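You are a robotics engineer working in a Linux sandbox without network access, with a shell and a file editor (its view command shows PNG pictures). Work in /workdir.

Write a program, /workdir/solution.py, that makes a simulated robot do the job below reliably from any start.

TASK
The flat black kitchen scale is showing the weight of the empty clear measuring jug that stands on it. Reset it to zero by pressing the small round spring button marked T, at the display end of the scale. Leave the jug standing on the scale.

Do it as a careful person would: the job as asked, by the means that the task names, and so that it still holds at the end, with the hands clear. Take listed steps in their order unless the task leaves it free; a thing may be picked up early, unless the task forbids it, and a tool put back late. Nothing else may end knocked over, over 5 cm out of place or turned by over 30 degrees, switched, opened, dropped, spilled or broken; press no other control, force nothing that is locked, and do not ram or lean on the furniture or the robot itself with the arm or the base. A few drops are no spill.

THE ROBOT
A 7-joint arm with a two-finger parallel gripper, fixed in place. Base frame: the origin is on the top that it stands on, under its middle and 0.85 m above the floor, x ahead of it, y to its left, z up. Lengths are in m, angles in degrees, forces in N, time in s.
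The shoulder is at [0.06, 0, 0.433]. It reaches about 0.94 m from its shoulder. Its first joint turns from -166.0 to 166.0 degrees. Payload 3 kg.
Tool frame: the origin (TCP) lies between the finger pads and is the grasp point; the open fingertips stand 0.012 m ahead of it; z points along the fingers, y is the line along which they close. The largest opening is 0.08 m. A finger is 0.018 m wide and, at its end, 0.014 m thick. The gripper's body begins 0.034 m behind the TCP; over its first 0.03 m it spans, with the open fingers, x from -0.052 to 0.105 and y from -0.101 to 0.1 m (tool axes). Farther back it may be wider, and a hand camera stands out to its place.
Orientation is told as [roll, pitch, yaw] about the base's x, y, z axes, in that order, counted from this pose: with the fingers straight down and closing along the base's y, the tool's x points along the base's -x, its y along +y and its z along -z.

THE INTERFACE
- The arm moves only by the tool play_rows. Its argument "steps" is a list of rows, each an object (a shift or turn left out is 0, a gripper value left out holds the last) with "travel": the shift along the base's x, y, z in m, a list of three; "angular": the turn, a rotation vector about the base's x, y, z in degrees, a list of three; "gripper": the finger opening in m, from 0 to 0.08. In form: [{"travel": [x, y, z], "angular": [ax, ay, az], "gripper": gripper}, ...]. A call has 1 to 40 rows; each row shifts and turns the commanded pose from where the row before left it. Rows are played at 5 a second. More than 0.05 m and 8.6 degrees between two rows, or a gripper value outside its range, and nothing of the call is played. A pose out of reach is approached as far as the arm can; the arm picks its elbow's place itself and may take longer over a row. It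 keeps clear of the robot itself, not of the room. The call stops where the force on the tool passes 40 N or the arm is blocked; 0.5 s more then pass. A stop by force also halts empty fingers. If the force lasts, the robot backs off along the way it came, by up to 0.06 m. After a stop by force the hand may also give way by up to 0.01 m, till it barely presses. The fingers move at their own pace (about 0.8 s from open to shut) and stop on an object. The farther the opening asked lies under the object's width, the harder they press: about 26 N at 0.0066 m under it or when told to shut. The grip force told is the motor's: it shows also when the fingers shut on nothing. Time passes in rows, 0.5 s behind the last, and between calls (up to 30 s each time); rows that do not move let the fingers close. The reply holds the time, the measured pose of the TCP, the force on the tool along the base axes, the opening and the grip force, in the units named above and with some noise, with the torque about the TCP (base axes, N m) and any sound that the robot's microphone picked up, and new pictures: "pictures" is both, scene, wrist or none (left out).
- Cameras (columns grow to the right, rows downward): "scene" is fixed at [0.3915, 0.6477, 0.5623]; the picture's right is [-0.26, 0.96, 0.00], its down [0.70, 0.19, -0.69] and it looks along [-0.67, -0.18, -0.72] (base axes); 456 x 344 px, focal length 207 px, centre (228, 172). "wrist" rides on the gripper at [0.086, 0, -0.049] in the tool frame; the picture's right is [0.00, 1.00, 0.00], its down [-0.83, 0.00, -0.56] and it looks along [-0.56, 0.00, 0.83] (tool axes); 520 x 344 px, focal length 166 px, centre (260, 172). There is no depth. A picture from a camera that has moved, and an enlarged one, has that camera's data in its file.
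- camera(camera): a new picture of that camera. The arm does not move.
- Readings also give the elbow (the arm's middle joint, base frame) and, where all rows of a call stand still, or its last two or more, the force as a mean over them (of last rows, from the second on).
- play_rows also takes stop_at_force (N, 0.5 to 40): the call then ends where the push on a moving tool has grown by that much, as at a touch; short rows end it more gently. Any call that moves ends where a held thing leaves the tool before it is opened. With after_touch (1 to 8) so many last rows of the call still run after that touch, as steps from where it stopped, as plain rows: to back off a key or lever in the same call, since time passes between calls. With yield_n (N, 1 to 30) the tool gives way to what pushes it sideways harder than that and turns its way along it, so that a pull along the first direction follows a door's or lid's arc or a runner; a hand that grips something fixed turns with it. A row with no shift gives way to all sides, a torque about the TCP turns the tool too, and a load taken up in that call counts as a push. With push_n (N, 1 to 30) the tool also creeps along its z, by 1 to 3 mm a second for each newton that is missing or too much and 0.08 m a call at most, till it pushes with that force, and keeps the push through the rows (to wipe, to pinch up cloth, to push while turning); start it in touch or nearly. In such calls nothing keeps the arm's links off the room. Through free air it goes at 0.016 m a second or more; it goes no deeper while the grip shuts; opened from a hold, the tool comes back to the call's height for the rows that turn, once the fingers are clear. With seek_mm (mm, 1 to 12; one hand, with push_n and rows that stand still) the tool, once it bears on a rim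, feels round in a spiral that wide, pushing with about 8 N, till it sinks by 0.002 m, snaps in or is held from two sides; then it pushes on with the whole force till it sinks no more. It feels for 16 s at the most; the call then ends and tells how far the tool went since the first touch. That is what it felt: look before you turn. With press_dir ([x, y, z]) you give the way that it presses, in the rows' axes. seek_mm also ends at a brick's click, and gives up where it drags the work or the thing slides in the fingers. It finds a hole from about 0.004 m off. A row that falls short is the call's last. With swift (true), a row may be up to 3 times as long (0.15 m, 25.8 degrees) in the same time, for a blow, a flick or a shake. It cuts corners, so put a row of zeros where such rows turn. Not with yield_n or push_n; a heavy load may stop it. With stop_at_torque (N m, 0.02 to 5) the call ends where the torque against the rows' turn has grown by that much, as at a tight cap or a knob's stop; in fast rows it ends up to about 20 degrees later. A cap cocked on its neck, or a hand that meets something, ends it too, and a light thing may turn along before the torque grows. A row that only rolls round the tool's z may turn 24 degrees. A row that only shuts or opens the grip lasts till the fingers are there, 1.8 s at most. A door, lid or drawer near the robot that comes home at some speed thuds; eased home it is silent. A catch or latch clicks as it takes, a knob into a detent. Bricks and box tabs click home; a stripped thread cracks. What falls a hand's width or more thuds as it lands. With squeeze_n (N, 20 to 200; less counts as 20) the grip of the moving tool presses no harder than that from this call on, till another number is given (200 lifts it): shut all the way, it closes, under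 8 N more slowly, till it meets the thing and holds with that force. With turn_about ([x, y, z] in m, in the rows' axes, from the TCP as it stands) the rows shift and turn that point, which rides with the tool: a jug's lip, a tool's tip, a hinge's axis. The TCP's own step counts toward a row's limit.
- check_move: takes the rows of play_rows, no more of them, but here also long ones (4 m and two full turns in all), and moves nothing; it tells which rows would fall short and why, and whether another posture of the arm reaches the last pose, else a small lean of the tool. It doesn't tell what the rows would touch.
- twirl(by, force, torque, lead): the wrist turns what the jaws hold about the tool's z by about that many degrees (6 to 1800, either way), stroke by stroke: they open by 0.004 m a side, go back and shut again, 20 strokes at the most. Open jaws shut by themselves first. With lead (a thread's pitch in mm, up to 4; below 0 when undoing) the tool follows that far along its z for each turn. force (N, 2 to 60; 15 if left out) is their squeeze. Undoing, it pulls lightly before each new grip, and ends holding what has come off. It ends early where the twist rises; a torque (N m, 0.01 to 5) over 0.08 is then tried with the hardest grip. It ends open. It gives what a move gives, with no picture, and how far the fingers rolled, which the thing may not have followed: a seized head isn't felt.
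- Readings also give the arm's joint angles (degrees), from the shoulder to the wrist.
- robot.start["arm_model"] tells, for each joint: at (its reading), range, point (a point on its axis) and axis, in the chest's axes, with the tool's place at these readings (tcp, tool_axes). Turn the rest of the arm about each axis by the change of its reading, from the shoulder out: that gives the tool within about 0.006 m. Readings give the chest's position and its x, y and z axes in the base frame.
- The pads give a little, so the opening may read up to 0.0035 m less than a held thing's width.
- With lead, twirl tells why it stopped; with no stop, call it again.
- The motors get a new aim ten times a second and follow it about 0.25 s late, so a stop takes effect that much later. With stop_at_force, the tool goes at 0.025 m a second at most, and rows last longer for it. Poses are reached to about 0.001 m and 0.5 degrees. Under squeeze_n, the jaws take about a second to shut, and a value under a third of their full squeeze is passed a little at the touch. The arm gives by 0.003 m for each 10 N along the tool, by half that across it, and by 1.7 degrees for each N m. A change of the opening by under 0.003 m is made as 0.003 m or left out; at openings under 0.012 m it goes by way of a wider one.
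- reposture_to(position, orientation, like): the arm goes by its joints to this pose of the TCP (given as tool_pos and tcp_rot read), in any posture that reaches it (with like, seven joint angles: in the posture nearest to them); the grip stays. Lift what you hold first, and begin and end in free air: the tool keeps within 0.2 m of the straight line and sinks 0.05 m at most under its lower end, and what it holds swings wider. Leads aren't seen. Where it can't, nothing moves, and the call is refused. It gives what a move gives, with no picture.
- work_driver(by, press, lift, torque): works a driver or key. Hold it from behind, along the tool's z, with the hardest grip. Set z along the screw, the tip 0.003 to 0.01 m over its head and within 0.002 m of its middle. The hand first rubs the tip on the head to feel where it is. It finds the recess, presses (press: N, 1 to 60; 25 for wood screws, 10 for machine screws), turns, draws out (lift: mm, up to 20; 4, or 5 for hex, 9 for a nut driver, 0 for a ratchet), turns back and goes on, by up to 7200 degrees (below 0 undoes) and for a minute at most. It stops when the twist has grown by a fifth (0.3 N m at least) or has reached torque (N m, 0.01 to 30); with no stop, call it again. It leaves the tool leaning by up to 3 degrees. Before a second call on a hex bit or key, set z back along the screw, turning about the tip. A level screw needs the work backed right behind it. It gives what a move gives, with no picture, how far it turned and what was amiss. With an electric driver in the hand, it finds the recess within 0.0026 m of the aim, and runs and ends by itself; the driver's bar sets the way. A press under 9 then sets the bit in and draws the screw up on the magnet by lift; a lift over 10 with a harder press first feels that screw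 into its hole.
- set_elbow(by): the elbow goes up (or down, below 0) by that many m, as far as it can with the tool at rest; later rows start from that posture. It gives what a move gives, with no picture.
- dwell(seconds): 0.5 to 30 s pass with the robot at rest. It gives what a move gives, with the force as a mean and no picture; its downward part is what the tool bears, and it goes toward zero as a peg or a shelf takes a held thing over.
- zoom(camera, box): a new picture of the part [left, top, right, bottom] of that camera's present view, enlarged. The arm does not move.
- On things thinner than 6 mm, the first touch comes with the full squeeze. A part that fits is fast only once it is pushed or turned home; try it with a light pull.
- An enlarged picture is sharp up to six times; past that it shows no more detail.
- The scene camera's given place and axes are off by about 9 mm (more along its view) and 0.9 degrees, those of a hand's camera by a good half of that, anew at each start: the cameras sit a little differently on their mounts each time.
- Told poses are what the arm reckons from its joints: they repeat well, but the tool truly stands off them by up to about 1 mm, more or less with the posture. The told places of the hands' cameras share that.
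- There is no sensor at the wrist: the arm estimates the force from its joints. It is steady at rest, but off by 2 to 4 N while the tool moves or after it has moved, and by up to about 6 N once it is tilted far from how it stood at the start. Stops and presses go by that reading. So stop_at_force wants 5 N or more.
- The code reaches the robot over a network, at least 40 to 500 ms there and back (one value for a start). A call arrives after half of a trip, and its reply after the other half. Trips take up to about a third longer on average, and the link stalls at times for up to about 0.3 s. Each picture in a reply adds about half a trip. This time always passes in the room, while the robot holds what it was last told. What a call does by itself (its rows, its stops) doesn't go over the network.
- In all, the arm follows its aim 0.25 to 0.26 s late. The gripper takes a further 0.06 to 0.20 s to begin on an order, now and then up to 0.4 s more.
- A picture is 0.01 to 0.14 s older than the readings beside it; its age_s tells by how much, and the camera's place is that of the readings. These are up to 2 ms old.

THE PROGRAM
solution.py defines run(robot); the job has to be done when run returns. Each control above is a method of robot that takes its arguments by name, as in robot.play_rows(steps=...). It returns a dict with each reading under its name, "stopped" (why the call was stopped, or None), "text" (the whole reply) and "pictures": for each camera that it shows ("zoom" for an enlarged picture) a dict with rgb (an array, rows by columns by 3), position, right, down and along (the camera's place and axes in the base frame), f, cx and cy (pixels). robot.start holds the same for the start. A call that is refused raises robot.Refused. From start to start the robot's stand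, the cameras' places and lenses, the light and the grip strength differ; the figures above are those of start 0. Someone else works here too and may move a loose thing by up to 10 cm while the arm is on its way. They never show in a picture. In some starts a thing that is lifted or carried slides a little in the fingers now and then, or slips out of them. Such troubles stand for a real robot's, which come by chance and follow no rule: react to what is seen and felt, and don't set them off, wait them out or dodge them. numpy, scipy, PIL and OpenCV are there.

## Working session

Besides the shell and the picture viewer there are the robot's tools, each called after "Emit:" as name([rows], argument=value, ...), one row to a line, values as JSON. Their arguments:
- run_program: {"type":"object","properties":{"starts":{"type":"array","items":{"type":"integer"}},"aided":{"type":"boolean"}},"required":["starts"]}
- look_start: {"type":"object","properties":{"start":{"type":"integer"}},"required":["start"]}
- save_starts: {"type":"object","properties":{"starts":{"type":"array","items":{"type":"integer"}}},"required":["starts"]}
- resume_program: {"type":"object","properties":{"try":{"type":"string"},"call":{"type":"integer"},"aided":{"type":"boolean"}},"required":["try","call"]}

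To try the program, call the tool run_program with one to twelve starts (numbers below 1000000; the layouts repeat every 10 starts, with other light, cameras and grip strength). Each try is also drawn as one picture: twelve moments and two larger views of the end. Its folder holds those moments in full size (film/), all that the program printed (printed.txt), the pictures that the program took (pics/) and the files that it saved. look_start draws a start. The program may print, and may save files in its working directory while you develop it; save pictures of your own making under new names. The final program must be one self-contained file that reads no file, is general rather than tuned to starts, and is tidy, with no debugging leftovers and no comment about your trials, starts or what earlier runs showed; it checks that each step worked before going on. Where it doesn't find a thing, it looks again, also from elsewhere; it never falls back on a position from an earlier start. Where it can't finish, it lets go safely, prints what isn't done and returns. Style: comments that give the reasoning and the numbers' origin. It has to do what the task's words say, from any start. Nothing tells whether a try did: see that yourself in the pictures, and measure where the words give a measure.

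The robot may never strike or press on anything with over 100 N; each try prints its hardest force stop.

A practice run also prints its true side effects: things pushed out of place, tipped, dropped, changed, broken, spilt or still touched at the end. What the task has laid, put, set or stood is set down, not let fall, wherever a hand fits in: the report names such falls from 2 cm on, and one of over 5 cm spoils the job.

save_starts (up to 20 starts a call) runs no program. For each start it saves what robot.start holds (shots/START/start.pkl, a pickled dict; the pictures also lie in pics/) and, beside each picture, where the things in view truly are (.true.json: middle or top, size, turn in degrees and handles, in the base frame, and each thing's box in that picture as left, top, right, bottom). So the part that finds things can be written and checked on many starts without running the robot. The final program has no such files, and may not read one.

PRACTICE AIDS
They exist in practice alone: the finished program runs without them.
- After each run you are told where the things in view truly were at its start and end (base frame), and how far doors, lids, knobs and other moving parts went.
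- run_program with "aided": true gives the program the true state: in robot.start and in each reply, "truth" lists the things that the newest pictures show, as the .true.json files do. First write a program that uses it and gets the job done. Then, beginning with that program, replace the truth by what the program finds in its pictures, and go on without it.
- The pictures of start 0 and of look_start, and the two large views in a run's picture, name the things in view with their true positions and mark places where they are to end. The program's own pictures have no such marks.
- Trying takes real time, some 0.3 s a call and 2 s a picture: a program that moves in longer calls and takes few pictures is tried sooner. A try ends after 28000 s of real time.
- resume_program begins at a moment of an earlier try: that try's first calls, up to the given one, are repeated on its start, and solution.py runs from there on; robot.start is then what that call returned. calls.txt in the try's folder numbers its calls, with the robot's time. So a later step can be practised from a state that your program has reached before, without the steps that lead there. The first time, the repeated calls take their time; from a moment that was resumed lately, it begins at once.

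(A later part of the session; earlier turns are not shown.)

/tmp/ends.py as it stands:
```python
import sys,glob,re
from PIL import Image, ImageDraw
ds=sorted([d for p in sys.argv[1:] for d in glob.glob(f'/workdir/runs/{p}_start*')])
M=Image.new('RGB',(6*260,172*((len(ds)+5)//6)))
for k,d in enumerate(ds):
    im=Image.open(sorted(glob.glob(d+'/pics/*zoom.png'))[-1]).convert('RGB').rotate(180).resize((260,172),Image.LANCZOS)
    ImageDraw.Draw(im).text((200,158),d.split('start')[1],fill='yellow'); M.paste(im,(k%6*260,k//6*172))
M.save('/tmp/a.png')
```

View /tmp/a.png

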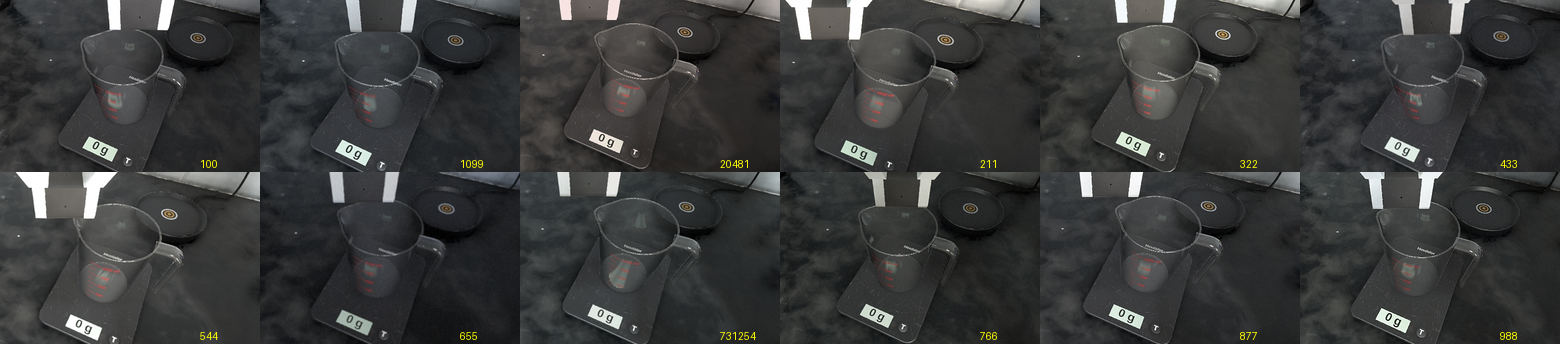

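Emit:
run_program(starts=[3010,41871,5292,68713,7134,89255,9376,10497,115618,12739,999997,450002])

```text
start 3010: the program ran to its end; ended at 46 s after 35 calls; force stops 0; side effects: none; picture: runs/009_start3010/film.png
truly, at the start (base frame, m): measuring jug middle [0.441, 0.246, 0.091], turned -135.0 degrees; kettle base middle [0.58, 0.0, 0.012], turned -135.0 degrees; kitchen scale middle [0.438, 0.269, 0.009], turned -135.0 degrees; kettle base plug middle [0.607, -0.225, 0.17], turned -135.0 degrees; kettle base cord middle [0.603, -0.18, 0.038]
truly, at the end (base frame, m): kitchen scale tare button middle [0.339, 0.291, 0.019], slid to -0.0 (shut 0.0, open 0.002); measuring jug middle [0.441, 0.246, 0.091], turned -135.0 degrees; kitchen scale middle [0.438, 0.269, 0.009], turned -135.0 degrees
truly, parts that move: kitchen scale tare button slides from 0 (shut) to 2 (open) mm: -0 at the start, -0 to -0 on the way, -0 at the end
Done: the scale reads 0 g, the jug stands on it and the hand is clear.

start 41871: the program ran to its end; ended at 56 s after 34 calls; force stops 0; side effects: none; picture: runs/009_start41871/film.png
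truly, at the start (base frame, m): measuring jug middle [0.37, 0.175, 0.091], turned -135.0 degrees; kitchen scale middle [0.368, 0.198, 0.009], turned -135.0 degrees; kettle base middle [0.509, -0.071, 0.012], turned -135.0 degrees; kettle base cord middle [0.532, -0.251, 0.038]; teat cover middle [0.757, 0.492, 0.025], turned -135.0 degrees
truly, at the end (base frame, m): kitchen scale tare button middle [0.268, 0.22, 0.019], slid to -0.0 (shut 0.0, open 0.002); measuring jug middle [0.37, 0.175, 0.091], turned -135.0 degrees; kitchen scale middle [0.368, 0.198, 0.009], turned -135.0 degrees
truly, parts that move: kettle switch turns from 0 (shut) to 14 (open) degrees: 0 at the start, 0 to 0 on the way, 0 at the end; kitchen scale tare button slides from 0 (shut) to 2 (open) mm: -0 at the start, -0 to -0 on the way, -0 at the end
Done: the scale reads 0 g, the jug stands on it and the hand is clear.

start 5292: the program ran to its end; ended at 43 s after 31 calls; force stops 0; side effects: none; picture: runs/009_start5292/film.png
truly, at the start (base frame, m): kitchen scale tare button middle [0.303, 0.255, 0.019], slid to -0.0 (shut 0.0, open 0.002); measuring jug middle [0.405, 0.21, 0.091], turned -135.0 degrees; kitchen scale middle [0.403, 0.233, 0.009], turned -135.0 degrees
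truly, at the end (base frame, m): kitchen scale tare button middle [0.303, 0.255, 0.019], slid to -0.0 (shut 0.0, open 0.002); measuring jug middle [0.405, 0.21, 0.091], turned -135.0 degrees; kitchen scale middle [0.403, 0.233, 0.009], turned -135.0 degrees
truly, parts that move: kitchen scale tare button slides from 0 (shut) to 2 (open) mm: -0 at the start, -0 to -0 on the way, -0 at the end; top drawer slides from 0 (shut) to 380 (open) mm: 0 at the start, 0 to 0 on the way, 0 at the end; middle drawer slides from 0 (shut) to 380 (open) mm: 0 at the start, 0 to 0 on the way, 0 at the end
Done: the scale reads 0 g, the jug stands on it and the hand is clear.

start 68713: the program ran to its end; ended at 36 s after 31 calls; force stops 0; side effects: none; picture: runs/009_start68713/film.png
truly, at the start (base frame, m): kitchen scale tare button middle [0.339, 0.291, 0.019], slid to -0.0 (shut 0.0, open 0.002); measuring jug middle [0.441, 0.246, 0.091], turned -135.0 degrees; kitchen scale middle [0.438, 0.269, 0.009], turned -135.0 degrees
truly, at the end (base frame, m): kitchen scale tare button middle [0.339, 0.291, 0.019], slid to -0.0 (shut 0.0, open 0.002); measuring jug middle [0.441, 0.246, 0.091], turned -135.0 degrees; kitchen scale middle [0.438, 0.269, 0.009], turned -135.0 degrees
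truly, parts that move: kitchen scale tare button slides from 0 (shut) to 2 (open) mm: -0 at the start, -0 to -0 on the way, -0 at the end; top drawer slides from 0 (shut) to 380 (open) mm: 0 at the start, 0 to 0 on the way, 0 at the end; middle drawer slides from 0 (shut) to 380 (open) mm: 0 at the start, 0 to 0 on the way, 0 at the end
Done: the scale reads 0 g, the jug stands on it and the hand is clear.

start 7134: the program ran to its end; ended at 47 s after 31 calls; force stops 0; side effects: none; picture: runs/009_start7134/film.png
truly, at the start (base frame, m): kitchen scale tare button middle [0.268, 0.22, 0.019], slid to -0.0 (shut 0.0, open 0.002); measuring jug middle [0.37, 0.175, 0.091], turned -135.0 degrees; kitchen scale middle [0.368, 0.198, 0.009], turned -135.0 degrees
truly, at the end (base frame, m): kitchen scale tare button middle [0.268, 0.22, 0.019], slid to -0.0 (shut 0.0, open 0.002); measuring jug middle [0.37, 0.175, 0.091], turned -135.0 degrees; kitchen scale middle [0.368, 0.198, 0.009], turned -135.0 degrees
truly, parts that move: kitchen scale tare button slides from 0 (shut) to 2 (open) mm: -0 at the start, -0 to -0 on the way, -0 at the end; top drawer slides from 0 (shut) to 380 (open) mm: 0 at the start, 0 to 0 on the way, 0 at the end; middle drawer slides from 0 (shut) to 380 (open) mm: 0 at the start, 0 to 0 on the way, 0 at the end
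Done: the scale reads 0 g, the jug stands on it and the hand is clear.

start 89255: the program ran to its end; ended at 40 s after 35 calls; force stops 0; side effects: none; picture: runs/009_start89255/film.png
truly, at the start (base frame, m): measuring jug middle [0.405, 0.21, 0.091], turned -135.0 degrees; kettle base middle [0.544, -0.035, 0.012], turned -135.0 degrees; kettle base plug middle [0.571, -0.26, 0.17], turned -135.0 degrees; kettle base cord middle [0.567, -0.215, 0.038]; kitchen scale middle [0.403, 0.233, 0.009], turned -135.0 degrees; microwave plug middle [0.458, -0.373, 0.17], turned -135.0 degrees; kitchen timer dial middle [0.403, -0.304, 0.048], turned to 0.0 degrees (shut 0.0, open 355.0); flask cup middle [0.329, -0.378, 0.232], turned -135.0 degrees; kitchen timer middle [0.403, -0.304, 0.017], turned -135.0 degrees; flask middle [0.329, -0.378, 0.127], turned -135.0 degrees
truly, at the end (base frame, m): kitchen scale tare button middle [0.303, 0.255, 0.019], slid to -0.0 (shut 0.0, open 0.002); measuring jug middle [0.405, 0.21, 0.091], turned -135.0 degrees; kitchen scale middle [0.403, 0.233, 0.009], turned -135.0 degrees
truly, parts that move: kitchen timer dial turns from 0 (shut) to 355 (open) degrees: 0 at the start, 0 to 0 on the way, 0 at the end; kitchen scale tare button slides from 0 (shut) to 2 (open) mm: -0 at the start, -0 to -0 on the way, -0 at the end
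Done: the scale reads 0 g, the jug stands on it and the hand is clear.

start 9376: the program ran to its end; ended at 37 s after 35 calls; force stops 0; side effects: none; picture: runs/009_start9376/film.png
truly, at the start (base frame, m): measuring jug middle [0.441, 0.246, 0.091], turned -135.0 degrees; kitchen scale middle [0.438, 0.269, 0.009], turned -135.0 degrees; kettle base middle [0.58, 0.0, 0.012], turned -135.0 degrees; kettle base plug middle [0.607, -0.225, 0.17], turned -135.0 degrees; kettle base cord middle [0.603, -0.18, 0.038]
truly, at the end (base frame, m): kitchen scale tare button middle [0.339, 0.291, 0.019], slid to -0.0 (shut 0.0, open 0.002); measuring jug middle [0.441, 0.246, 0.091], turned -135.0 degrees; kitchen scale middle [0.438, 0.269, 0.009], turned -135.0 degrees
truly, parts that move: kitchen scale tare button slides from 0 (shut) to 2 (open) mm: -0 at the start, -0 to -0 on the way, -0 at the end
Done: the scale reads 0 g, the jug stands on it and the hand is clear.

start 10497: the program ran to its end; ended at 52 s after 35 calls; force stops 0; side effects: none; picture: runs/009_start10497/film.png
truly, at the start (base frame, m): kitchen scale tare button middle [0.268, 0.22, 0.019], slid to -0.0 (shut 0.0, open 0.002); measuring jug middle [0.37, 0.175, 0.091], turned -135.0 degrees; kitchen scale middle [0.368, 0.198, 0.009], turned -135.0 degrees; kettle switch middle [0.862, 0.383, 0.202], turned to 0.0 degrees (shut 0.0, open 14.0); kettle base middle [0.509, -0.071, 0.012], turned -135.0 degrees
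truly, at the end (base frame, m): kitchen scale tare button middle [0.268, 0.22, 0.019], slid to -0.0 (shut 0.0, open 0.002); measuring jug middle [0.37, 0.175, 0.091], turned -135.0 degrees; kitchen scale middle [0.368, 0.198, 0.009], turned -135.0 degrees
truly, parts that move: kitchen scale tare button slides from 0 (shut) to 2 (open) mm: -0 at the start, -0 to -0 on the way, -0 at the end; kettle switch turns from 0 (shut) to 14 (open) degrees: 0 at the start, 0 to 0 on the way, 0 at the end; top drawer slides from 0 (shut) to 380 (open) mm: 0 at the start, 0 to 0 on the way, 0 at the end; middle drawer slides from 0 (shut) to 380 (open) mm: 0 at the start, 0 to 0 on the way, 0 at the end
Done: the scale reads 0 g, the jug stands on it and the hand is clear.

start 115618: the program ran to its end; ended at 45 s after 35 calls; force stops 0; side effects: none; picture: runs/009_start115618/film.png
truly, at the start (base frame, m): measuring jug middle [0.405, 0.21, 0.091], turned -135.0 degrees; kitchen scale middle [0.403, 0.233, 0.009], turned -135.0 degrees; kettle base middle [0.544, -0.035, 0.012], turned -135.0 degrees; kettle switch middle [0.898, 0.418, 0.202], turned to 0.0 degrees (shut 0.0, open 14.0)
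truly, at the end (base frame, m): kitchen scale tare button middle [0.303, 0.255, 0.019], slid to -0.0 (shut 0.0, open 0.002); measuring jug middle [0.405, 0.21, 0.091], turned -135.0 degrees; kitchen scale middle [0.403, 0.233, 0.009], turned -135.0 degrees
truly, parts that move: kettle switch turns from 0 (shut) to 14 (open) degrees: 0 at the start, 0 to 0 on the way, 0 at the end; kitchen scale tare button slides from 0 (shut) to 2 (open) mm: -0 at the start, -0 to -0 on the way, -0 at the end; middle drawer slides from 0 (shut) to 380 (open) mm: 0 at the start, 0 to 0 on the way, 0 at the end
Done: the scale reads 0 g, the jug stands on it and the hand is clear.

start 12739: the program ran to its end; ended at 44 s after 31 calls; force stops 0; side effects: none; picture: runs/009_start12739/film.png
truly, at the start (base frame, m): 
truly, at the end (base frame, m): kitchen scale tare button middle [0.339, 0.291, 0.019], slid to -0.0 (shut 0.0, open 0.002); measuring jug middle [0.441, 0.246, 0.091], turned -135.0 degrees; kitchen scale middle [0.438, 0.269, 0.009], turned -135.0 degrees
truly, parts that move: kitchen scale tare button slides from 0 (shut) to 2 (open) mm: -0 at the start, -0 to -0 on the way, -0 at the end; top drawer slides from 0 (shut) to 380 (open) mm: 0 at the start, 0 to 0 on the way, 0 at the end; middle drawer slides from 0 (shut) to 380 (open) mm: 0 at the start, 0 to 0 on the way, 0 at the end
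Done: the scale reads 0 g, the jug stands on it and the hand is clear.

start 999997: the program ran to its end; ended at 38 s after 31 calls; force stops 0; side effects: none; picture: runs/009_start999997/film.png
truly, at the start (base frame, m): kitchen scale tare button middle [0.268, 0.22, 0.019], slid to -0.0 (shut 0.0, open 0.002); measuring jug middle [0.37, 0.175, 0.091], turned -135.0 degrees; kitchen scale middle [0.368, 0.198, 0.009], turned -135.0 degrees; top drawer middle [0.422, 0.282, -0.144], slid to 0.0 (shut 0.0, open 0.38); kettle base middle [0.509, -0.071, 0.012], turned -135.0 degrees
truly, at the end (base frame, m): kitchen scale tare button middle [0.268, 0.22, 0.019], slid to -0.0 (shut 0.0, open 0.002); measuring jug middle [0.37, 0.175, 0.091], turned -135.0 degrees; kitchen scale middle [0.368, 0.198, 0.009], turned -135.0 degrees
truly, parts that move: kitchen scale tare button slides from 0 (shut) to 2 (open) mm: -0 at the start, -0 to -0 on the way, -0 at the end; top drawer slides from 0 (shut) to 380 (open) mm: 0 at the start, 0 to 0 on the way, 0 at the end; middle drawer slides from 0 (shut) to 380 (open) mm: 0 at the start, 0 to 0 on the way, 0 at the end
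Done: the scale reads 0 g, the jug stands on it and the hand is clear.

start 450002: the program ran to its end; ended at 47 s after 35 calls; force stops 0; side effects: none; picture: runs/009_start450002/film.png
truly, at the start (base frame, m): measuring jug middle [0.405, 0.21, 0.091], turned -135.0 degrees; kitchen scale middle [0.403, 0.233, 0.009], turned -135.0 degrees; top drawer middle [0.457, 0.317, -0.144], slid to 0.0 (shut 0.0, open 0.38); kettle base middle [0.544, -0.035, 0.012], turned -135.0 degrees
truly, at the end (base frame, m): kitchen scale tare button middle [0.303, 0.255, 0.019], slid to -0.0 (shut 0.0, open 0.002); measuring jug middle [0.405, 0.21, 0.091], turned -135.0 degrees; kitchen scale middle [0.403, 0.233, 0.009], turned -135.0 degrees
truly, parts that move: top drawer slides from 0 (shut) to 380 (open) mm: 0 at the start, 0 to 0 on the way, 0 at the end; kitchen scale tare button slides from 0 (shut) to 2 (open) mm: -0 at the start, -0 to -0 on the way, -0 at the end; middle drawer slides from 0 (shut) to 380 (open) mm: 0 at the start, 0 to 0 on the way, 0 at the end
Done: the scale reads 0 g, the jug stands on it and the hand is clear.
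```

```bash
cd /workdir && cmp solution.py clean.py && python3 /tmp/ends.py 009 && ls -d */ | head -50 && python3 -m py_compile solution.py && grep -nE "open\(|pickle|truth|imwrite|\.save\(" solution.py
```

```text
pics/
runs/
shots/
start0/
```

View /tmp/a.png

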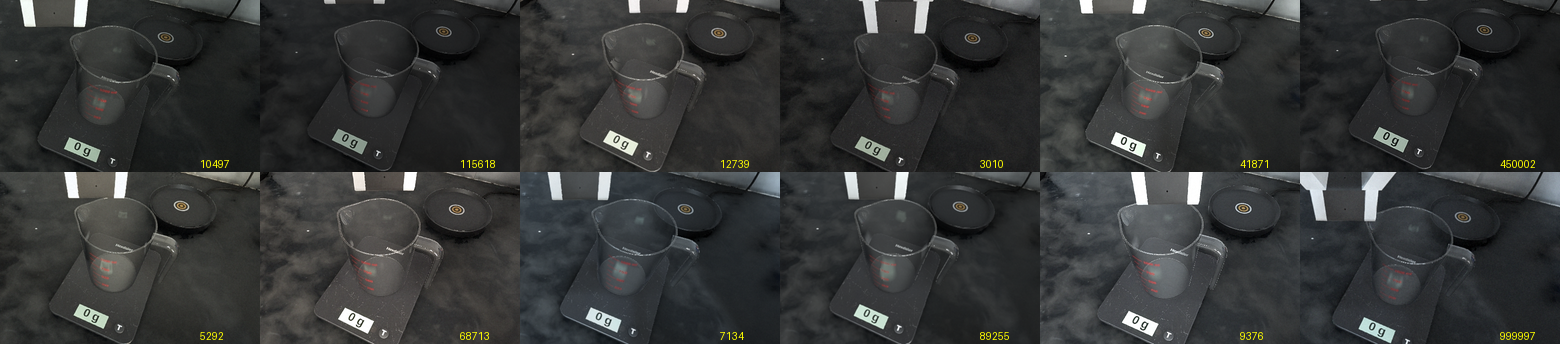

